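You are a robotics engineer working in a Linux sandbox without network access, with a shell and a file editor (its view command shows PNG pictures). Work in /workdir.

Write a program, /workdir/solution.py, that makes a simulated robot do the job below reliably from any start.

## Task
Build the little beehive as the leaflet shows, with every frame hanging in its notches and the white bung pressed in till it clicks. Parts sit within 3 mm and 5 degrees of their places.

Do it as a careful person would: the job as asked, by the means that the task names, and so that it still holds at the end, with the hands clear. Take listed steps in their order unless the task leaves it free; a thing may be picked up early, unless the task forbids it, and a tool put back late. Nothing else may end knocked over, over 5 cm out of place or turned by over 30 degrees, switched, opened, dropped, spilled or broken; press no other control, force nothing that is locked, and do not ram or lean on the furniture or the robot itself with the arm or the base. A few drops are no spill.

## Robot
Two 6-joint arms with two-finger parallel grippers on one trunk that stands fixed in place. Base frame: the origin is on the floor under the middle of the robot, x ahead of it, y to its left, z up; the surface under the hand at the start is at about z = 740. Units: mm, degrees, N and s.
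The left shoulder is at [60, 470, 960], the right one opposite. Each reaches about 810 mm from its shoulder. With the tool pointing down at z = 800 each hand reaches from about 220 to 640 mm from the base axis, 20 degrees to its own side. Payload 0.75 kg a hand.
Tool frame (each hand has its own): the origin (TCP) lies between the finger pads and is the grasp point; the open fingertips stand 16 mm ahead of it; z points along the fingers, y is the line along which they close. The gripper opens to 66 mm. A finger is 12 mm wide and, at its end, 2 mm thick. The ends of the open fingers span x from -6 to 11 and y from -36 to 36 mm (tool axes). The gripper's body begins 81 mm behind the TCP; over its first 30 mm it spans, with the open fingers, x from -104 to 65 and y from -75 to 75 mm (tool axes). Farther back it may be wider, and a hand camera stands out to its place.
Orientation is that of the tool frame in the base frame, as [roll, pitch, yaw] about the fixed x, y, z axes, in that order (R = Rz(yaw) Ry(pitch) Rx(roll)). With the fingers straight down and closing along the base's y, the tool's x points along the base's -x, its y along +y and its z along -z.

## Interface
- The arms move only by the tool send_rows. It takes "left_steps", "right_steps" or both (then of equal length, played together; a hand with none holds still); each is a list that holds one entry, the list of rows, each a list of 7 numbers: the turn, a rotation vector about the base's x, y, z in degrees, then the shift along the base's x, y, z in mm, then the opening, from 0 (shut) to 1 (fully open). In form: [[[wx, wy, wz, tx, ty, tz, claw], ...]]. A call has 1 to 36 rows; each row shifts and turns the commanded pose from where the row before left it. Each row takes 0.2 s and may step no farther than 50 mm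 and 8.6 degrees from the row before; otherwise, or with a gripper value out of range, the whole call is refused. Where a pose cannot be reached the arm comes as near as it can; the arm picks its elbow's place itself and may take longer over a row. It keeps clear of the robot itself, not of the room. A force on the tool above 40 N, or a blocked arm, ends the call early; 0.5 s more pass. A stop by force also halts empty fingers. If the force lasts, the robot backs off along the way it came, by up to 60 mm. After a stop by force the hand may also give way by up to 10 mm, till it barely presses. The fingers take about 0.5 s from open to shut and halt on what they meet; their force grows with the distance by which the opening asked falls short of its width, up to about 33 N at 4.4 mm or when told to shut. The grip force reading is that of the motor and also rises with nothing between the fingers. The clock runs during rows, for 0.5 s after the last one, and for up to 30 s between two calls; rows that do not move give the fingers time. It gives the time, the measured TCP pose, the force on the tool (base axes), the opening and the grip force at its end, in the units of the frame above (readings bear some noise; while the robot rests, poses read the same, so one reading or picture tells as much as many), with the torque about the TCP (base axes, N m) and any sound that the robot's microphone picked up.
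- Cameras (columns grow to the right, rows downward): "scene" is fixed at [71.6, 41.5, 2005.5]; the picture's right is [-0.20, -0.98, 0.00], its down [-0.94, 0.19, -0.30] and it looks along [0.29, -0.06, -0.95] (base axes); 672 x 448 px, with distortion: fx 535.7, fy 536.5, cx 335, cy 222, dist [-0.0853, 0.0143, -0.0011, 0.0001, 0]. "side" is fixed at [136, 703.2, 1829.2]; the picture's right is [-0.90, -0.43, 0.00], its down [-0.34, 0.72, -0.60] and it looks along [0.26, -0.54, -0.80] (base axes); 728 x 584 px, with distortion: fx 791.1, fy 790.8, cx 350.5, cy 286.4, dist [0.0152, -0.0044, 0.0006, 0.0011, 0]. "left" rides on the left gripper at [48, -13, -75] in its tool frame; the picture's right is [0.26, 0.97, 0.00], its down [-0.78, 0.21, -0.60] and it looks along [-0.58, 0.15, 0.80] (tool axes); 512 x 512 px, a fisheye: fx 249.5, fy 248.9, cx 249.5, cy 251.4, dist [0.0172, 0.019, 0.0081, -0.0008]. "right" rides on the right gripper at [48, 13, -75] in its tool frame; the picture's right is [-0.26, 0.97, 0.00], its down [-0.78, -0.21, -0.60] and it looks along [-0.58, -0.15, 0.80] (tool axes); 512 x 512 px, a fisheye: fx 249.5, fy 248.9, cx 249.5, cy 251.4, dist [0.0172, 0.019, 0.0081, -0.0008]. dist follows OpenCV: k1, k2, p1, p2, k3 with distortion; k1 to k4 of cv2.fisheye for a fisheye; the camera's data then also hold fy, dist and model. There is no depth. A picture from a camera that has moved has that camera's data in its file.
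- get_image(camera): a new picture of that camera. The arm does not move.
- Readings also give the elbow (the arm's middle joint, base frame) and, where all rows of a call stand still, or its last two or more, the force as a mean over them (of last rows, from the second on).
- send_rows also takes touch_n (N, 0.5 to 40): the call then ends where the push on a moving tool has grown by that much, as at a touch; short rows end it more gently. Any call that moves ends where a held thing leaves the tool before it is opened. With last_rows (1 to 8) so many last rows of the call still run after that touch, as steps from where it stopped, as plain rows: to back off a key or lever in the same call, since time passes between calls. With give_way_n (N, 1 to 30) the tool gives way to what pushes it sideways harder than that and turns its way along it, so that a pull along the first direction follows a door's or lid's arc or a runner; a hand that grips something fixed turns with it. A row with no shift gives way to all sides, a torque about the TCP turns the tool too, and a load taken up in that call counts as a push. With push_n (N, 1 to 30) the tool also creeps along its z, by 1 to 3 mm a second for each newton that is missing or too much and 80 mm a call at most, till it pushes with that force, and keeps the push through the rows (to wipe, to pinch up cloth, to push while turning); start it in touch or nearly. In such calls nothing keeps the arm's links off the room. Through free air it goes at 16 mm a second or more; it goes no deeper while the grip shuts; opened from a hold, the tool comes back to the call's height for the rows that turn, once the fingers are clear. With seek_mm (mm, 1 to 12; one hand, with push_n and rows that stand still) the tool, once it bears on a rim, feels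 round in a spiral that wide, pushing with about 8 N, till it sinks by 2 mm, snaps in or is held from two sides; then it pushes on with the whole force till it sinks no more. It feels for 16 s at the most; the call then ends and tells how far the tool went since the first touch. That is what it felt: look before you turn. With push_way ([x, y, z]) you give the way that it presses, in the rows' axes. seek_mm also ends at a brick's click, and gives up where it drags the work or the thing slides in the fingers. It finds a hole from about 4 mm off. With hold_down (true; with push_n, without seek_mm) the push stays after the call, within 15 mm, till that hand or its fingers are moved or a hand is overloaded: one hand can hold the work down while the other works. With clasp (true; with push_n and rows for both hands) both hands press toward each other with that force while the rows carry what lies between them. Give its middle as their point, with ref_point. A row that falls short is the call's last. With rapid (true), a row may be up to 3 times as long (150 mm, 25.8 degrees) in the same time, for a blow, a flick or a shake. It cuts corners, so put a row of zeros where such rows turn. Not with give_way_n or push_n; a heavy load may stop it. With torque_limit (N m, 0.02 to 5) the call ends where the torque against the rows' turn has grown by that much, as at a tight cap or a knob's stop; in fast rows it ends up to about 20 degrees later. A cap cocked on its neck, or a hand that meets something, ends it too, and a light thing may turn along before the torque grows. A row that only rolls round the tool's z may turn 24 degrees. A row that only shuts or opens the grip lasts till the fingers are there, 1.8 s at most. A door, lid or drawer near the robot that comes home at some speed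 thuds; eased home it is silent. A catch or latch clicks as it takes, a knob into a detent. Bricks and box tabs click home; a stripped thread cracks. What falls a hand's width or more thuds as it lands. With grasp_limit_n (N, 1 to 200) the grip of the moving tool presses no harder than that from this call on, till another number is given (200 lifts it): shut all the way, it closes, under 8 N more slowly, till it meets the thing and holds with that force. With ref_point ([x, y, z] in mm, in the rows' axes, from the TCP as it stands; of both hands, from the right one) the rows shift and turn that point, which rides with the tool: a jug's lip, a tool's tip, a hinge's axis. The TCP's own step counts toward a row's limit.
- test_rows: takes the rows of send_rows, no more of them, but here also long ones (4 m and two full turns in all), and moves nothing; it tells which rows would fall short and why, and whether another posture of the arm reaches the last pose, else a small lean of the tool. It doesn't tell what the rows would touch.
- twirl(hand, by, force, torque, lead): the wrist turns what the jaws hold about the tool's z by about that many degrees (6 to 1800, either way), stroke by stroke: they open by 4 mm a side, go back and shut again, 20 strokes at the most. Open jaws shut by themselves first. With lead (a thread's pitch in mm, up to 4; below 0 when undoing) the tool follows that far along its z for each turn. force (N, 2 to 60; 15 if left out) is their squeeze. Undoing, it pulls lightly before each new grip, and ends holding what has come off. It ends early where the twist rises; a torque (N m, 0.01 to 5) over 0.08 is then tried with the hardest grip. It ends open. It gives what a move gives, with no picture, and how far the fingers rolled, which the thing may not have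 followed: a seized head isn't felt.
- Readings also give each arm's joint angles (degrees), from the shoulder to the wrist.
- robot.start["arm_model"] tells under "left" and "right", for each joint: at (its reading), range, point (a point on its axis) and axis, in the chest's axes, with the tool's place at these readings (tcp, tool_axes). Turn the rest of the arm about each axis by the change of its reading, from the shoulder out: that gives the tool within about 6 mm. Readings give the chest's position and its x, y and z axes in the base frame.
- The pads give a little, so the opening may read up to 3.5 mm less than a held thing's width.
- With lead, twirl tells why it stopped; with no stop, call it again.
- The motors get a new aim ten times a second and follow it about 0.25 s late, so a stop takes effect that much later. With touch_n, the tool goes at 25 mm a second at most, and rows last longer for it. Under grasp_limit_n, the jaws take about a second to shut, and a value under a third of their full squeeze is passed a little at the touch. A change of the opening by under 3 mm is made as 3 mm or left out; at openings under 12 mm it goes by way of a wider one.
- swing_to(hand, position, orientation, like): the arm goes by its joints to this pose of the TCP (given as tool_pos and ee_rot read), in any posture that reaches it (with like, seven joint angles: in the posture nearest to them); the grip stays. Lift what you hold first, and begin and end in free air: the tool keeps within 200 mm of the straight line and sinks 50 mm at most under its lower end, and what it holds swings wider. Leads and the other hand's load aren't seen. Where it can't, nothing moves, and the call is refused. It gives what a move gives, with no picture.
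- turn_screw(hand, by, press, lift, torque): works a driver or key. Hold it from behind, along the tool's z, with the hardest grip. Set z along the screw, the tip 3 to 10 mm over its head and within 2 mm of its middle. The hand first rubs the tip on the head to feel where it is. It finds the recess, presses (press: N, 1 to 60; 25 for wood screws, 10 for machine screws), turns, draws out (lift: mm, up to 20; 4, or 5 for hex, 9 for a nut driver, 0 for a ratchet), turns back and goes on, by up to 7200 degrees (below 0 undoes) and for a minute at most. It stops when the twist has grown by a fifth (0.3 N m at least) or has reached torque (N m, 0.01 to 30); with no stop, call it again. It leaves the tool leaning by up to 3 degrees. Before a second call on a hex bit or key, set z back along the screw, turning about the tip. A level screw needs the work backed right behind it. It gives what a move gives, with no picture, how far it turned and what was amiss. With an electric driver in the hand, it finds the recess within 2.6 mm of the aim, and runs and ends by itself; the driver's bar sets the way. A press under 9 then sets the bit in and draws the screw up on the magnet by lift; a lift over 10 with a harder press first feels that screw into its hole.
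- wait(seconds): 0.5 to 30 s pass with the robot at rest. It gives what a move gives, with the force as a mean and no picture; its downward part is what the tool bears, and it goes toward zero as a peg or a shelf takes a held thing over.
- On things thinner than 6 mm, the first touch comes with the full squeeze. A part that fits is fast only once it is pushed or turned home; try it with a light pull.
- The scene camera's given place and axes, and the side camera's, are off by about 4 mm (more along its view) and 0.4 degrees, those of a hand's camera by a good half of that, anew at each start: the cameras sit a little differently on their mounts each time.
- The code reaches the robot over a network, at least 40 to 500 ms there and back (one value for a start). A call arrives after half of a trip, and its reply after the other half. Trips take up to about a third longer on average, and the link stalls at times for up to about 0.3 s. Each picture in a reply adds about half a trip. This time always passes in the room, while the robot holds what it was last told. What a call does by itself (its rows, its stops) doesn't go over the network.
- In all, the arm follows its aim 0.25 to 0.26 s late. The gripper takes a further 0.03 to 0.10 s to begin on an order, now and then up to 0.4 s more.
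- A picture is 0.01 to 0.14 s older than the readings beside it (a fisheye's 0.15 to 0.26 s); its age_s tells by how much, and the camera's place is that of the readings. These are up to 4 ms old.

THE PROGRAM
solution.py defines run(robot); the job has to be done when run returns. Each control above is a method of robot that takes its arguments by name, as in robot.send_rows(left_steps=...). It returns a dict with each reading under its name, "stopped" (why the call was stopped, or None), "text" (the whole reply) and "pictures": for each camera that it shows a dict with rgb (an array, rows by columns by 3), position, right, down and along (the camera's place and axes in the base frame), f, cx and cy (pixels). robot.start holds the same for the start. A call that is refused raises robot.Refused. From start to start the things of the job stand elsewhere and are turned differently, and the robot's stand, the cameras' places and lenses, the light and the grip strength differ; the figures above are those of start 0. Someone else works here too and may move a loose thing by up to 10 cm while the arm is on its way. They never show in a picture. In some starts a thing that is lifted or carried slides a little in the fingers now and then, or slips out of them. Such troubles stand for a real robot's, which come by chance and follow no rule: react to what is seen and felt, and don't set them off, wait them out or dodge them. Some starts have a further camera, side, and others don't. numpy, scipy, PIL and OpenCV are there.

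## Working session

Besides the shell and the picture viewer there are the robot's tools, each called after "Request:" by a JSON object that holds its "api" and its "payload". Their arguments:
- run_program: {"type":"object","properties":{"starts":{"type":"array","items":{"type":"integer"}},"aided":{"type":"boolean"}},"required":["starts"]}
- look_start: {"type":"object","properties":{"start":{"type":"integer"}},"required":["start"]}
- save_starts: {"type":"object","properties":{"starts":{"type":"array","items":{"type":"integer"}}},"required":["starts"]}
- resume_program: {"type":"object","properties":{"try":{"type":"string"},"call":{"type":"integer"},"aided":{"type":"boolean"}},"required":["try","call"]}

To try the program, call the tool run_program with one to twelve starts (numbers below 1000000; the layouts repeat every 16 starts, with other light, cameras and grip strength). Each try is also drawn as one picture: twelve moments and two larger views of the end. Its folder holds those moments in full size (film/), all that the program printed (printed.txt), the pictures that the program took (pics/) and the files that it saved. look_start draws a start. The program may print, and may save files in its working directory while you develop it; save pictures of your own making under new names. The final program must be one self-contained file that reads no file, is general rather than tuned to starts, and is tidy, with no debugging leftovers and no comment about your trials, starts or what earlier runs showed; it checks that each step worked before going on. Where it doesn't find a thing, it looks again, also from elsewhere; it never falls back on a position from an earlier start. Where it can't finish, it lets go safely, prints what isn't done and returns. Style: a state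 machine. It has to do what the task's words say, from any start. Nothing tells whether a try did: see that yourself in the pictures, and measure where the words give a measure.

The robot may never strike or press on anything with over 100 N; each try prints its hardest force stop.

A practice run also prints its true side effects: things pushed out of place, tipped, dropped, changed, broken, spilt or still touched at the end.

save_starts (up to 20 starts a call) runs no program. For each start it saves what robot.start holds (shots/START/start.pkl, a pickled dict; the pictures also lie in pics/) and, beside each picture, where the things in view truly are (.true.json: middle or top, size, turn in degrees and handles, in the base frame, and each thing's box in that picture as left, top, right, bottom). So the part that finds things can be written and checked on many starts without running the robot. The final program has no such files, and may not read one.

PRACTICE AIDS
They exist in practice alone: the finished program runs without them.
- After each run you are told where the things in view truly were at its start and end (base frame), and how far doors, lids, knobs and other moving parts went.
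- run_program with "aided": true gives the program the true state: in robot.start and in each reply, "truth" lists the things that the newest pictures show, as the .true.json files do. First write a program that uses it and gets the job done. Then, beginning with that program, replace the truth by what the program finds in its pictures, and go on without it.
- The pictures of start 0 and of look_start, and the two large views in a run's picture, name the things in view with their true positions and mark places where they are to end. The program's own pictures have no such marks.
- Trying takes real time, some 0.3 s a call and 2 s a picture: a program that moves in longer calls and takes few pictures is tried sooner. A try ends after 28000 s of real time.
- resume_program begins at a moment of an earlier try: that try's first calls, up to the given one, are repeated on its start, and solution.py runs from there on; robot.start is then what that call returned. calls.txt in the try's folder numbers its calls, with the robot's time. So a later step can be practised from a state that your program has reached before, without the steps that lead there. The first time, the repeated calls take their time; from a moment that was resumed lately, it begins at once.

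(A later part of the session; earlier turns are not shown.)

```bash
cd /workdir; cat src/h_plan.py src/i_bench.py
```

```text
# ---------------------------------------------------------------------------------------------------- planning

HIVE_MIDDLE = at(x=-20)


def outline(shape, T):
    return cv2.convexHull(np.float32(apply(T, shape.corners)[:, :2]))[:, 0]


class TableMap:
    """How far each spot lies from some (shape, pose) pairs, and from just beyond the table's edge."""
    CELL = 2.0

    def __init__(self, obstacles, table):
        free = np.zeros(np.int32(np.ptp(WORK_AREA, axis=0) / self.CELL)[::-1], np.uint8)
        cv2.fillConvexPoly(free, self.cells(table), 1)
        free = cv2.dilate(free, np.ones((11, 11)))
        for shape, T in obstacles:
            cv2.fillConvexPoly(free, self.cells(outline(shape, T)), 0)
        self.distance = (ndimage.distance_transform_edt(free) - ndimage.distance_transform_edt(1 - free)) * self.CELL

    def cells(self, spots):
        return np.int32(np.rint((np.clip(spots, WORK_AREA[0], WORK_AREA[1] - self.CELL) - WORK_AREA[0]) / self.CELL))

    def room(self, stands, half):
        """The clearance of a rectangle with these half sizes at each stand (x, y, yaw)."""
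        grid = np.array(list(itertools.product(*(np.linspace(-h, h, int(h / 8) + 2) for h in half))))
        grid = grid[(abs(grid) == half).any(1) | (np.arange(len(grid)) % 3 == 0)]
        cos, sin = np.cos(np.radians(stands[:, 2])), np.sin(np.radians(stands[:, 2]))
        least = np.inf
        for x, y in grid:
            i, j = self.cells(stands[:, :2] + np.c_[cos * x - sin * y, sin * x + cos * y]).T
            least = np.minimum(least, self.distance[j, i])
        return least


class HiveRoutes:
    """All stands (x, y, yaw) of the hive's middle on a grid, and the cost of sliding it between them."""
    AXES = (np.arange(310, 721, 10.0), np.arange(-330, 201, 10.0), np.arange(-180, 180, 7.5))
    HALF = (139, 74)
    SHIFT_COST = 1.5

    def __init__(self, table, start):
        axes = [axis + value - axis[abs(axis - value).argmin()] for axis, value in zip(self.AXES, start)]
        stands = np.stack(np.meshgrid(*axes, indexing='ij'), -1)
        room = table.room(stands.reshape(-1, 3), self.HALF).reshape(stands.shape[:3])
        free = room >= min(5, table.room(start[None], self.HALF)[0] - 1)
        self.stands, self.toll = stands[free], 1 + np.maximum(0, 16 - room[free]) ** 2 / 30
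        self.here = norm(self.stands - start, axis=1).argmin()
        number = np.pad(np.where(free, np.cumsum(free).reshape(free.shape) - 1, -1), ((1, 1), (1, 1), (0, 0)),
                        constant_values=-1)
        joins = []
        for step in list(itertools.product((-1, 0, 1), repeat=3))[:13]:
            other = np.roll(number, step, (0, 1, 2))
            a, b = number[(number >= 0) & (other >= 0)], other[(number >= 0) & (other >= 0)]
            joins.append((norm(np.multiply(step, (0.04, 0.04, 0.1))) * (self.toll[a] + self.toll[b]) / 2, a, b))
        cost, a, b = map(np.concatenate, zip(*joins))
        count = len(self.stands)
        self.graph = sparse.csr_matrix((np.r_[cost, cost], (np.r_[a, b], np.r_[b, a])), (count, count + 1))

    def cheapest(self, costs):
        """The least total of steps that have these costs by stand, and the route that leads to each step."""
        ahead, count, choices = 0, len(self.stands), []
        for number, cost in reversed(list(enumerate(costs))):
            staying = ahead + np.minimum(cost, OUT_OF_REACH) + 0.01
            graph = sparse.vstack([self.graph * (1 + 0.04 * number), sparse.csr_matrix(np.r_[staying, 0])])
            moving, toward = csgraph.dijkstra(graph, indices=count, return_predecessors=True)
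            ahead = np.minimum(staying, moving[:count] + self.SHIFT_COST)
            choices.insert(0, (ahead < staying, toward))
        path, routes = [self.here], []
        for moves, toward in choices:
            path = path[-1:]
            while moves[path[0]] and toward[path[-1]] != count:
                path.append(toward[path[-1]])
            routes.append(np.c_[self.stands[path, :2], np.unwrap(self.stands[path, 2], period=360)])
        return ahead[self.here], routes

    def plan(self, steps):
        """The cheapest routes, leaving out stands at which the hand would meet something."""
        costs = [step.cost(self.stands) for step in steps]
        for _ in range(12):
            total, routes = self.cheapest(costs)
            extras = [min(step.best(hive_at(route[-1]))[0], OUT_OF_REACH) - cost[self.near(route[-1]).argmin()]
                      for step, route, cost in zip(steps, routes, costs)]
            if max(extras) < 2:
                break
            for extra, route, cost in zip(extras, routes, costs):
                cost += (extra >= 2) * extra * (self.near(route[-1]) < 25)
        return total + sum(extra for extra in extras if extra >= 2), routes

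    def near(self, stand):
        return np.hypot(norm(self.stands[:, :2] - stand[:2], axis=1), 2 * wrap(self.stands[:, 2] - stand[2]))


def stand_of(T):
    return np.r_[(T @ HIVE_MIDDLE)[:2, 3], yaw_of(T)]


def hive_at(stand):
    return at(*stand[:2], TABLE_Z, stand[2]) @ inverse(HIVE_MIDDLE)


OUT_OF_REACH = 50.0
Way = collections.namedtuple('Way', 'arm grip lean place slide cost')


class Reach:
    """What the best of some ways into a seat costs an arm, by the hive's distance and turn from its shoulder."""
    DISTANCES, TURNS = np.arange(380, 860, 10), np.arange(-180, 181, 5)
    HIVES = np.array([hive_at((d, 0, t)) for d, t in itertools.product(DISTANCES, TURNS)])

    def __init__(self, arm, seat, ways):
        self.arm, self.ways = arm, ways
        above = seat.approach[0].height
        self.tools = np.array([[at(z=z) @ way.place @ way.grip.tool for z in (way.slide, above)] for way in ways])
        best = np.full(len(self.HIVES), OUT_OF_REACH)
        for way, tools in zip(ways, np.round(at(z=-SHOULDER[arm.side][2]) @ self.tools, 6) + 0):
            best = np.minimum(best, way.cost + self.efforts(tools.tobytes()))
        self.table = best.reshape(len(self.DISTANCES), -1)

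    @staticmethod
    @functools.lru_cache(None)
    def efforts(tools):
        return np.float16(effort(joints_for(Reach.HIVES @ np.frombuffer(tools).reshape(2, 1, 4, 4))).max(0))

    def cost(self, stands, margin=6):
        x, y = (stands[:, :2] - self.arm.shoulder.pose[:2, 3]).T
        turn = wrap(stands[:, 2] - np.degrees(np.arctan2(y, x)))
        cells = [(np.hypot(x, y) + margin - self.DISTANCES[0]) / 10, (turn - self.TURNS[0]) / 5]
        return ndimage.map_coordinates(self.table, cells, order=1, cval=OUT_OF_REACH)

    def priced(self, hive):
        costs = effort(self.arm.posture(hive @ self.tools)).max(1)
        return [(way.cost + cost, way) for way, cost in zip(self.ways, costs)]


class Step:
    """A part, its seat, and the ways in which the arms can take it there past some obstacles."""

    def __init__(self, arms, seat, part, obstacles, failures):
        self.seat, self.part, self.obstacles = seat, part, obstacles
        picks = [picks_of(arm, part, obstacles) for arm in arms]
        self.too_far = not any(grip in pick for pick in picks for grip, *_ in ways_into(seat))
        if self.too_far:        # it will be drawn nearer first
            nearest = min(arms, key=lambda arm: apart(arm.shoulder.pose, part.pose)[0])
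            picks = [dict.fromkeys(grips_of(part.kind) if arm is nearest else [], (0, 0)) for arm in arms]
        ways = [[Way(arm, grip, pick[grip][1], place, slide, cost + pick[grip][0] + failures[arm, grip])
                 for grip, place, slide, cost in ways_into(seat) if grip in pick] for arm, pick in zip(arms, picks)]
        self.reaches = [Reach(arm, seat, own) for arm, own in zip(arms, ways) if own]

    def cost(self, stands):
        return np.min([reach.cost(stands) for reach in self.reaches], 0)

    def best(self, hive):
        """The cheapest way that is free with the hive at this pose, and its cost."""
        built = [(shape, hive @ T) for shape, T in self.seat.hive]
        options = [option for reach in self.reaches for option in reach.priced(hive)]
        for cost, way in sorted(options, key=lambda option: option[0]):
            if (cost < np.inf and way.grip.room(hive @ at(z=way.slide) @ way.place, self.obstacles, 8) > 5
                    and (self.too_far or self.part.root.kind == 'floor' or way.grip.room(self.part.pose, built, 24) > 5
                         and way.grip.room(at(z=HOVER) @ self.part.pose, built, FULL_OPENING) > 5)):
                return cost, way
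        return np.inf, None


# ---------------------------------------------------------------------------------------------------- the workbench

# Things that stand on the table, the plainest to see first, with the parts that they hold at the outset.
STANDS = {
    'leaflet': [], 'roof': [],
    'rack': [('side wall', at(0, 0, 8)), ('side wall', at(0, 52, 8)), ('end wall', at(68, -52, 8)),
             ('entrance wall', at(-68, -52, 8))],
    'cradle': [('frame', at(x, 0, 110.3)) for x in (44, 0, -44, -88)] + [('excluder', at(88, 0, 110.3))],
    'crown board': [], 'feeder': [], 'floor': [], 'block': [('gate', at(-27.5, 0, 4))], 'bung': [],
}
ON_TABLE = np.array([1, 1, 0.03, 0.02, 0.02, 0.7])
IN_STAND = np.array([0.7, 0.7, 0.3, 1.0, 0.5, 0.4])
ABOVE_ALL = POST_TOP + 14      # a hand at this height clears things even where it doesn't know of them
ARM_DRIFT = np.array([0.3, 0.3, 0.4, 0.7, 0.7, 0.7])

# A frame may have moved by about this spread, round and along these axes, from where it was or from some guesses;
# they are tried till the pictures agree well enough.
Doubt = collections.namedtuple('Doubt', 'frame spread guesses axes enough', defaults=((), np.eye(4), GOOD_MATCH))

# How far from where it was, and how much turned, a thing is searched for, and what a find must be worth.
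Search = collections.namedtuple('Search', 'distance turn least')
ANYWHERE, ROUND_ABOUT, SHIFTED = Search(np.inf, 180, 1.8), Search(150, 180, 1.8), Search(140, 60, 2.6)


def rest_pose(body):
    return at(z=TABLE_Z + 2) @ turned(y=-60) if body.kind == 'leaflet' else at(z=TABLE_Z, yaw=yaw_of(body.pose))


class Bench:
    """The robot, what it believes about the table, and its ways of looking and of getting about."""

    def __init__(self, robot):
        self.robot, self.belief, self.rng = robot, Belief(), np.random.default_rng(0)
        trunk = Frame(self.belief, None, np.eye(4), (11, 7, 1, 0.01, 0.01, 0.3))
        self.arms = [Arm(robot, trunk, side) for side in SHOULDER]
        self.fixed_cameras = [name for name in ('scene', 'side') if name in robot.start['pictures']]
        self.cameras = {arm.side: arm.camera for arm in self.arms}
        for name in self.fixed_cameras:
            given = Picture.given_pose(robot.start['pictures'][name])
            self.cameras[name] = Camera(self.belief, None, given, (4, 4, 7, 0.35, 0.35, 0.35))
        self.bodies = []
        for kind, parts in STANDS.items():
            stand = Body(self.belief, kind)
            self.bodies += [stand] + [Body(self.belief, part, stand, T, IN_STAND) for part, T in parts]
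        self.hive = self.body('floor')
        self.table = table_outline(Picture(robot.start['pictures']['scene'], self.cameras['scene']))
        self.doubtful, self.hole_votes = [], 0

    def body(self, kind):
        return next(body for body in self.bodies if body.kind == kind)

    def other(self, arm):
        return self.arms[arm is self.arms[0]]

    def nearest_arm(self, spot):
        return min(self.arms, key=lambda arm: norm(arm.shoulder.pose[:3, 3] - spot))

    def roots(self):
        return [body for body in self.bodies if body.parent is None]

    def group(self, root):
        return [body for body in self.bodies if body.rides_on(root)]

    def besides(self, *roots):
        return [body for body in self.bodies if body.found and not any(map(body.rides_on, roots))]

    def obstacles(self, *roots):
        return placed(self.besides(*roots)) + [(shape_of(kind), np.eye(4)) for kind in ('table', 'trunk')]

    # ------------------------------------------------------------------------------------------------ looking

    def picture(self, name):
        shot = self.robot.get_image(camera=name)['pictures'][name]
        for arm in self.arms:
            if arm.side == name:
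                arm.read(Picture.given_pose(shot) @ inverse(CAMERA_MOUNT[name]))
        dev_snap(self, 'm')  # DEV
        return self.mask_hands(Picture(shot, self.cameras[name]))

    def mask_hands(self, picture):
        for arm in self.arms:
            if arm.camera is picture.camera:
                picture.reveal_beside(apply(inverse(arm.camera.pose), self.other(arm).spine()), 90)
                for side, cuts in itertools.product((-1, 1), zip(FINGER_CUTS[1:], FINGER_CUTS[2:])):
                    corners = [(x, side * (arm.width / 2 + y), z)
                               for z, *spans in cuts for x in spans[:2] for y in spans[2:]]
                    picture.hide(apply(inverse(arm.camera.local), corners))
        return picture

    def match(self, *pictures):
        """Matches pictures one after the other; each body keeps its tally over all of them."""
        bodies, tallies = self.besides(), []
        standing = self.besides(self.body('leaflet'), *(arm.tool for arm in self.arms))
        for picture in pictures:
            Sighting(picture, bodies).match_bodies(self.rng)
            self.orient_crown(picture)
            picture.camera.shown, picture.camera.match = shown(standing), agreement(standing)
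            tallies.append([(body.shown, body.match) for body in bodies])
        for body, (counts, matches) in zip(bodies, np.transpose(tallies, (1, 2, 0))):
            body.shown, body.match = counts.sum(), counts @ matches / max(counts.sum(), 1)

    def orient_crown(self, picture):
        """The crown board's ends look alike but for the hole, so each picture votes on where that is."""
        crown, eye = self.body('crown board'), inverse(picture.camera.pose)
        if crown.parent or crown.match < GOOD_MATCH:
            return
        patch = np.array(list(itertools.product(np.arange(-14, 15, 2) + HOLE_X, range(-14, 15, 2), [5.8])))
        points = apply(eye @ crown.pose, np.vstack([patch, patch * (-1, 1, 1)]))
        depths = cast(unit(points), placed(self.besides(crown), eye))[0]
        if picture.shows(points).all() and (depths > norm(points, axis=1)).all():
            pixels = np.float32(picture.project(points).reshape(2, -1, 2))
            logs = cv2.remap(picture.logs, pixels, None, cv2.INTER_LINEAR)
            with_hole, without = norm(tones(logs).std(1) * (1, 3, 3), axis=1)
            self.hole_votes += np.log(with_hole / without) * picture.focal[0] / norm(points[0])
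            if self.hole_votes < 0:
                crown.put(None, crown.local @ turned(z=180), 4 * ON_TABLE)
            self.hole_votes = 0.8 * abs(self.hole_votes)

    def look(self, eyes, *doubts):
        """Matches new pictures of some hands' cameras. Where they don't agree, the doubts are tried one by one."""
        pictures = [self.picture(arm.side) for arm in eyes]
        for arm, picture in zip(eyes, pictures):
            if not arm.camera.checked and arm.width > FULL_OPENING - 0.5:
                arm.camera.checked = Sighting(picture, [arm.tool]).match_fingers(self.rng)
        before = self.belief.save()
        self.match(*pictures)
        tests = [(doubt, self.group(doubt.frame)) for doubt in doubts]
        drifts = [(Doubt(arm.joints, ARM_DRIFT, [np.eye(4)] * 3), [arm.camera])
                  for arm in eyes if arm.camera.match < GOOD_MATCH]
        for doubt, judged in sorted(drifts + tests, key=lambda test: test[0].frame.parent is not None):
            before = self.rematch(pictures, before, doubt, judged)
        for arm in eyes:
            arm.calibrated |= arm.camera.match > GOOD_MATCH and arm.camera.shown > 150
            if not arm.calibrated:
                self.belief.restore(before)
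        dev_match(self, *pictures)  # DEV
        return pictures[-1]

    def rematch(self, pictures, before, doubt, judged):
        """Matches pictures anew from each guess till the judged things agree. Gives the belief that led to the best."""
        best = agreement(judged), before, self.belief.save()
        for number, guess in enumerate([np.eye(4), *doubt.guesses]):
            if best[0] > doubt.enough + 0.15 * (number == 0) or shown(judged) < 20:
                break
            self.belief.restore(before)
            doubt.frame.local = doubt.frame.local @ doubt.axes @ guess @ inverse(doubt.axes)
            doubt.frame.loosen(doubt.spread, doubt.axes)
            start = self.belief.save()
            self.match(*(pictures if number % 2 else pictures[::-1]))
            luck = (1 + 2 * bool(number)) / max(shown(judged), 1)
            if agreement(judged) - luck > max(best[0] + 0.06, GOOD_MATCH - 0.05):
                best = agreement(judged), start, self.belief.save()
            self.belief.restore(best[2])
        return best[1]

    def agreement(self, root):
        return agreement(self.group(root))

    def sees(self, root):
        return any(agreement(bodies) > GOOD_MATCH + 2 / max(shown(bodies), 1) for bodies in ([root], self.group(root)))

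    def find(self, picture, roots, search=ANYWHERE):
        """Searches a picture for things that stand on the table, and gives those that it found."""
        finder, found = Finder(picture, self.table, self.rng), []
        finder.leave_out(self.besides(*roots))
        for root in roots:
            rest, group, saved, trials = rest_pose(root), self.group(root), self.belief.save(), []
            turn = 30 if root.kind == 'leaflet' else search.turn        # a leaflet faces its reader
            results = finder.find(placed(group, rest @ inverse(root.pose)), root.pose[:2, 3], search.distance, turn)
            results = dev_find(root, results)  # DEV
            for score, shift in results:
                root.put(None, shift @ rest, 4 * ON_TABLE)
                root.loosen(np.r_[np.ptp(root.shape.bounds, axis=0)[:2] / 25, 0, 0, 0, 0])
                Sighting(picture, group).match_bodies(self.rng)
                trials.append((score + 3 * self.agreement(root), root.local))
                self.belief.restore(saved)
            worth, place = max(trials, key=lambda trial: trial[0], default=(0, None))
            if worth > search.least:
                root.put(None, place, 4 * ON_TABLE)
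                finder.leave_out(group)
                found.append(root)
                for body in group:
                    body.found = True
        self.match(picture)
        dev_match(self, picture)  # DEV
        return found

    def locate(self, root):
        """Looks for a thing from ever more places, till a hand's camera has confirmed it."""
        def confirmed(side=(0, 0)):
            picture = self.inspect(self.nearest_arm(root.pose[:3, 3]), root, side)
            return self.sees(root) or self.find(picture, [root], ROUND_ABOUT) and self.sees(root)

        if root.found and confirmed():
            return
        for name in self.fixed_cameras:
            self.park_both()
            if self.find(self.picture(name), [root]) and (confirmed(unit(self.rng.normal(size=2))) or confirmed()):
                return
        for y, x in itertools.product((0, 250, -250, -500), (380, 600)):
            arm = self.nearest_arm((x, y, TABLE_Z))
            self.post(arm, self.view_of(arm, np.array([x, y, TABLE_Z + 100]), root))
            if self.find(self.look([arm]), [root]) and confirmed():
                return
        raise Lost(f'the {root.kind} is nowhere to be seen')

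    def confirm(self, arm, body, least=GOOD_MATCH - 0.05):
        """Makes sure, from where the hand is, that a thing is still in its place."""
        saved, before, root = self.belief.save(), body.pose, body.root
        doubts = [Doubt(root, 5 * ON_TABLE)]
        root.loosen(2 * ON_TABLE)
        if body is not root:
            body.loosen(0.5 * IN_STAND)
            doubts.append(Doubt(body, 4 * IN_STAND, [turned(x=-7.5), turned(x=7.5), at(-12), at(12)]))
        self.look([arm], *doubts)
        if max(self.agreement(root), body.match) < least or root.shown > 50 and root.match < least - 0.1:
            self.belief.restore(saved)
            self.doubtful.append(root)
            raise Setback(f'the {body.kind} is not where it was')
        distance, angle = apart(before, body.pose)
        if distance > 12 or angle > 6 and body.kind != 'bung':
            raise Setback(f'the {body.kind} has moved')

    def view_of(self, arm, spot, root, keep_from=(), side=(0, 0), nearest=150, lowest=ABOVE_ALL):
        """A tool pose from which the arm's camera sees a spot on a thing, if it can from a side (a level direction)."""
        toward = spot[:2] - arm.shoulder.pose[:2, 3]
        bearing = np.degrees(np.arctan2(toward[1], toward[0]))
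        views = []
        for swing, tilt, distance in itertools.product(range(-75, 76, 15), (15, 30, 42, 54), range(nearest, 450, 30)):
            T = at(yaw=bearing + swing) @ turned(y=180 - tilt)
            T[:3, 3] = spot - apply(T, CAMERA_MOUNT[arm.side][:3, 3] + distance * unit(np.array([-0.2, 0, 1])))
            askew = unit(T[:2, 2]) @ side
            views.append((distance / 100 + abs(tilt - 45) / 40 + askew + 0.5 * effort(arm.posture(T)), T))
        hands = [(shape_of('hand'), T) for T in (self.other(arm).tool.pose, *keep_from)]
        things, screens = self.obstacles(arm.tool), placed(self.besides(root, *(each.tool for each in self.arms)))
        sights, best = spot + np.array(list(itertools.product((-30, 0, 30), (-30, 0, 30), [0]))), (np.inf, None)
        for cost, T in sorted(views, key=lambda view: view[0]):
            if cost >= best[0]:
                break
            points, eye = apply(T, hand_skin(FULL_OPENING)), apply(T, CAMERA_MOUNT[arm.side][:3, 3])
            if points[:, 2].min() < TABLE_Z + lowest:
                continue
            depth = cast(unit(sights - eye), [(shape, pose(-eye) @ S) for shape, S in screens])[0]
            cost += 4 * np.mean(depth < norm(sights - eye, axis=1))
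            if (cost < best[0] and clearance(points, things, 40) >= 40 and clearance(points, hands, 55) >= 55
                    and (not self.other(arm).load or self.route(arm, T) is not None)):
                best = cost, T
        if best[1] is None:
            raise Setback(f'the {arm.side} hand finds no place to look from')
        return best[1]

    # ------------------------------------------------------------------------------------------------ getting about

    def route(self, arm, goal, margin=22):
        """Postures that lift the hand and its load, cross over everything and come down on the goal; else None."""
        start, points = arm.tool.pose, hand_skin(round(max(arm.opening, arm.width)))
        if arm.load:
            points = np.vstack([points, apply(arm.load.local, skin(arm.load.kind, 20))])
        other = self.other(arm).tool
        things = placed(self.besides(arm.tool, other))
        hand = [(shape_of('hand'), other.pose)] + placed(self.group(other))
        berth = clearance(apply(start, points), hand, margin + 18) - 5
        inward = unit((arm.shoulder.pose - start)[:2, 3])
        for retreat, height in itertools.product((0, 90), (ABOVE_ALL, 165, 205, 250, 135, 30)):
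            A, B = (arm.within_reach(at(z=max(0, TABLE_Z + height - apply(T, points)[:, 2].min())) @ T)
                    for T in (start, goal))
            back = at(*retreat * inward) @ A
            for crossing in arm.crossings(back, B):
                up, down = arm.line(A, spacing=35), arm.line(goal, start=B, spacing=30)
                path = np.vstack([up, arm.line(back, start=A, spacing=35)[:-1], crossing[1:], down])
                path[:, 4] = np.minimum(path[:, 4], max(122, arm.joints.reading[4], path[-1, 4]))     # the load may tip
                if strain(path).max() < max(1.15, strain(path[0]) + 0.1) and abs(np.diff(path, axis=0)).max() < 25:
                    swept = np.array([apply(arm.pose_at(q), points) for q in path])
                    if (all(clearance(moment, things, margin) >= margin for moment in swept[len(up) - 1:-len(down)])
                            and all(clearance(moment, hand, berth) >= berth for moment in swept)):
                        return path
        return None

    def go(self, arm, goal, margins=(22, 10)):
        """Takes the roomiest route to a goal. False if none is free."""
        for margin in margins:
            path = self.route(arm, goal, margin)
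            if path is not None:
                arm.follow(path)
                return True
        return False

    def travel(self, arm, goal):
        """Goes to a goal, and parks the other hand first if that is in the way."""
        if not self.go(arm, goal, [22]):
            if not self.other(arm).load:
                self.park(self.other(arm))
            if not self.go(arm, goal):
                raise Setback(f'the {arm.side} hand finds no free way')

    def is_parked(self, arm):
        return abs(arm.joints.reading - arm.parked).max() < 6

    def park(self, arm):
        """Parks a hand, and the other one first if that is empty and in the way."""
        def parks(each):
            return self.is_parked(each) or self.go(each, each.pose_at(each.parked))

        if not (parks(arm) or not self.other(arm).load and parks(self.other(arm)) and parks(arm)):
            raise Setback(f'the {arm.side} hand finds no free way out')

    def park_both(self):
        for arm in self.arms:
            self.park(arm)

    def post(self, arm, goal):
        arm.opening = FULL_OPENING
        self.travel(arm, goal)

    def inspect(self, arm, body, side=(0, 0), doubts=()):
        corners = np.vstack([apply(part.pose, part.shape.corners) for part in self.group(body)])
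        self.post(arm, self.view_of(arm, (corners.min(0) + corners.max(0)) / 2, body.root, side=side))
        return self.look([arm], *doubts)
```

```bash
cd /workdir; cat src/j_hands.py
```

```text
# ---------------------------------------------------------------------------------------------------- handling

IN_HAND = np.array([0.8, 0.02, 0.8, 0.04, 1.6, 0.04])     # a held thing slides along the pads and swivels on them
RATTLE = (0.4, 0.4, 0, 0, 0, 0.2)
SLID = np.array([3, 3, 0, 0, 0, 3.5])


def play_of(part):
    """How far from its seat a part may settle when it is let go; what hangs, hangs plumb."""
    hangs = part.kind in ('frame', 'excluder')
    return np.array([1, 1.8 if hangs or part.kind == 'feeder' else 1, 2, 1, 0.25 if hangs else 1, 1])


def misfit(part, goal):
    """How far, at most, a part's corners lie beside and above where they would be at the goal."""
    rim = part.shape.corners * (1, 1, 0) * (part.kind != 'bung')
    miss = apply(part.pose, rim) - apply(goal, rim)
    return norm(miss[:, :2], axis=1).max(), miss[:, 2].max()


class Hands(Bench):
    """Taking, sliding, steering and letting go of things."""

    def widest_gap(self, grip, T, gaps, obstacles):
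        return max(gaps, key=lambda gap: min(grip.room(T, obstacles, gap), 3) + gap / 20)

    def reach_for(self, arm, body, grip, lean=0):
        """Puts the open fingers round a thing."""
        def goal(height):
            return arm.within_reach(at(z=height) @ body.pose @ turned(x=lean) @ grip.tool)

        tips = inverse(grip.tool) @ pose(apply(grip.tool, FINGERTIP))
        if body is self.hive or apart(self.other(arm).tool.pose, goal(0))[0] < 330:
            self.park(self.other(arm))
        self.post(arm, goal(HOVER))
        self.confirm(arm, body)
        if not lean:
            gap = self.widest_gap(grip, body.pose, (8, 12, 18, 24), self.obstacles())
            arm.opening = min(grip.width + gap, FULL_OPENING)
        for height in (38, 0):
            arm.guide(tips, goal(height) @ tips)
        self.confirm(arm, body, POOR_MATCH)
        if apart(arm.tool.pose @ tips, goal(0) @ tips)[0] > 1.2:
            arm.guide(tips, goal(0) @ tips)
        if apart(arm.tool.pose @ tips, goal(0) @ tips)[0] > (7 if body.root.kind == 'rack' else 4.5):
            raise Setback(f'the fingers did not get round the {body.kind}')

    def shut_on(self, arm, body, grip):
        arm.relax()
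        arm.open_to(0)
        if not max(grip.width - 4.5, 0.5) < arm.width < grip.width + 3:
            self.doubtful.append(body.root)
            raise Setback(f'the fingers missed the {body.kind}')

    def let_go(self, arm):
        """Opens as far as there is room, and rises clear."""
        arm.relax()
        here = Grip(arm.tool.pose, arm.width + 1)
        arm.open_to(here.width + self.widest_gap(here, np.eye(4), (4, 7, 10, 16), self.obstacles()))
        arm.load = None
        arm.rise(45)

    def slide(self, body, grips, path):
        """Slides a thing over the table along as much of a path as one grip allows."""
        others, options = self.obstacles(body), []
        for arm, grip in itertools.product(self.arms, grips):
            costs = effort(arm.posture(path @ grip.tool))
            count = np.r_[costs, np.inf].argmax()
            if count > 1:
                options.append((grip.cost + costs[:count].max() + self.failures[arm, grip], count, arm, grip))
        best = np.inf, 0, None, None
        for cost, count, arm, grip in sorted(options, key=lambda option: option[0]):
            if cost < best[0] and min(grip.room(body.pose, self.obstacles(), 10),
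                                      grip.room(at(z=HOVER) @ body.pose, others, FULL_OPENING) - 5) > 0.8:
                count = next((i for i in range(count) if grip.room(path[i], others, 16) < 6), count)
                cost += (count < len(path)) * 3 * len(path) / max(count - 1, 1e-9)
                best = min(best, (cost, count, arm, grip), key=lambda option: option[0])
        _, count, arm, grip = best
        if count < 2:
            raise Setback(f'no hand can slide the {body.kind}')
        self.failures[arm, grip] += 1
        self.reach_for(arm, body, grip)
        if grip.shut:
            self.shut_on(arm, body, grip)
        else:
            arm.open_to(grip.width + 5)
        pivot, lag = at(*(grip.tool @ PAD)[:3, 3]), np.eye(4)
        doubt = Doubt(body, SLID, [turned(z=angle) for angle in (-7, 7, -14, 14)], pivot)
        stretches, urge = np.array_split(path[1:count], (count + 3) // 5), np.zeros(6)
        for stretch in stretches + [path[count - 1:count]] * 2:
            postures = arm.line(*(stretch @ lag @ grip.tool), spacing=12)
            body.hand_to(arm.tool)
            try:
                arm.follow(postures, urge)
            finally:
                body.put(None, flat(body.pose, TABLE_Z), 2 * ON_TABLE)
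                body.loosen(SLID, pivot)
            self.look([arm], doubt)
            skew = inverse(body.pose @ pivot) @ arm.tool.pose @ inverse(grip.tool) @ pivot
            twist, slip = yaw_of(skew), norm(skew[:2, 3])
            lag, urge = pivot @ turned(z=twist) @ inverse(pivot), 0.9 * (urge + postures[-1] - arm.joints.reading)
            distance, angle = apart(body.pose, path[count - 1])
            dev_slide(self, arm, body, grip, stretch[-1])  # DEV
            if distance < 6 and angle < 3:
                self.failures[arm, grip] -= 1
                break
            working_loose = abs(twist) > 20 or grip.shut and (slip > 10 or arm.width > grip.width + 3)
            if working_loose or norm(arm.force) > 28 or self.agreement(body) < GOOD_MATCH - 0.1:
                break
        self.let_go(arm)
        body.loosen(SLID, pivot)
        for part in self.group(body):
            part.loosen(RATTLE)
        arm.open_to(FULL_OPENING)
        self.look([arm], doubt)
        if not self.sees(body):
            self.doubtful.append(body)

    def post_watcher(self, arm, spot, tools, side, nearest):
        """Brings the free hand to where its camera sees a spot, clear of the working hand's poses, if it can."""
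        watcher = self.other(arm)
        try:
            self.post(watcher, self.view_of(watcher, spot, self.hive, tools, side, nearest, lowest=0))
            return [watcher, arm]
        except Setback:
            if not watcher.command_known:
                raise
            self.park(watcher)
            return [arm]

    def watch(self, eyes, part, slip=1, thorough=False):
        """Looks where a held part is now; if thorough, also far along its handle.
        False if the pictures should show it and don't."""
        pad, down = inverse(part.local) @ PAD, -part.parent.pose[2, :3] * (1, 0, 1)
        spread = IN_HAND * (1, 1, 1, 1, 0.15 if part.kind == 'bung' else 1, 1)      # the bung gives no leverage
        swivels = [turned(y=angle) for angle in (0, -13, 13, -26, 26)]
        doubt = Doubt(part, 4 * spread, [swivels[0], pose(8 * down), pose(16 * down), *swivels[1:]], pad)
        if thorough:
            length, along = np.ptp(part.shape.bounds, axis=0)[:2].max(), np.cross(down, (0, 1, 0))
            shifts = [pose(shift * along) for shift in (-12, 12, -24, 24, -36, 36) if abs(shift) < length / 4]
            doubt = doubt._replace(guesses=doubt.guesses + [A @ B for B in swivels for A in shifts], enough=SURE_MATCH)
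        part.loosen(slip * spread, pad)
        self.look(eyes, Doubt(self.hive, 4 * ON_TABLE), doubt)
        return part.match > POOR_MATCH or part.shown < 25

    def steer(self, eyes, goal, station):
        """Brings a held part to a pose (a function of the belief) by sight. False if it snags on the way."""
        arm = eyes[-1]
        part, grasp, high = arm.load, arm.load.local, 0
        for _ in range(4):
            arm.guide(part.local, goal(), station.free, insist=high > 2, within=0.6 * station.within)
            self.hive.loosen((0.3 if station.free else 0.6) * ON_TABLE)
            if not self.watch(eyes, part, 0.5 if station.free else 1):
                return False
            aside, high = misfit(part, goal())
            dev_steer(self, arm, goal())  # DEV
            if aside < station.within and high < 2 + min(station.spare, 5):
                return True
            if high > 3 and (misfit(part, arm.tool.pose @ grasp)[1] > 2.5 or arm.force[2] > 12):
                break
        return aside < station.within + 1 and high < 3 + station.spare
```

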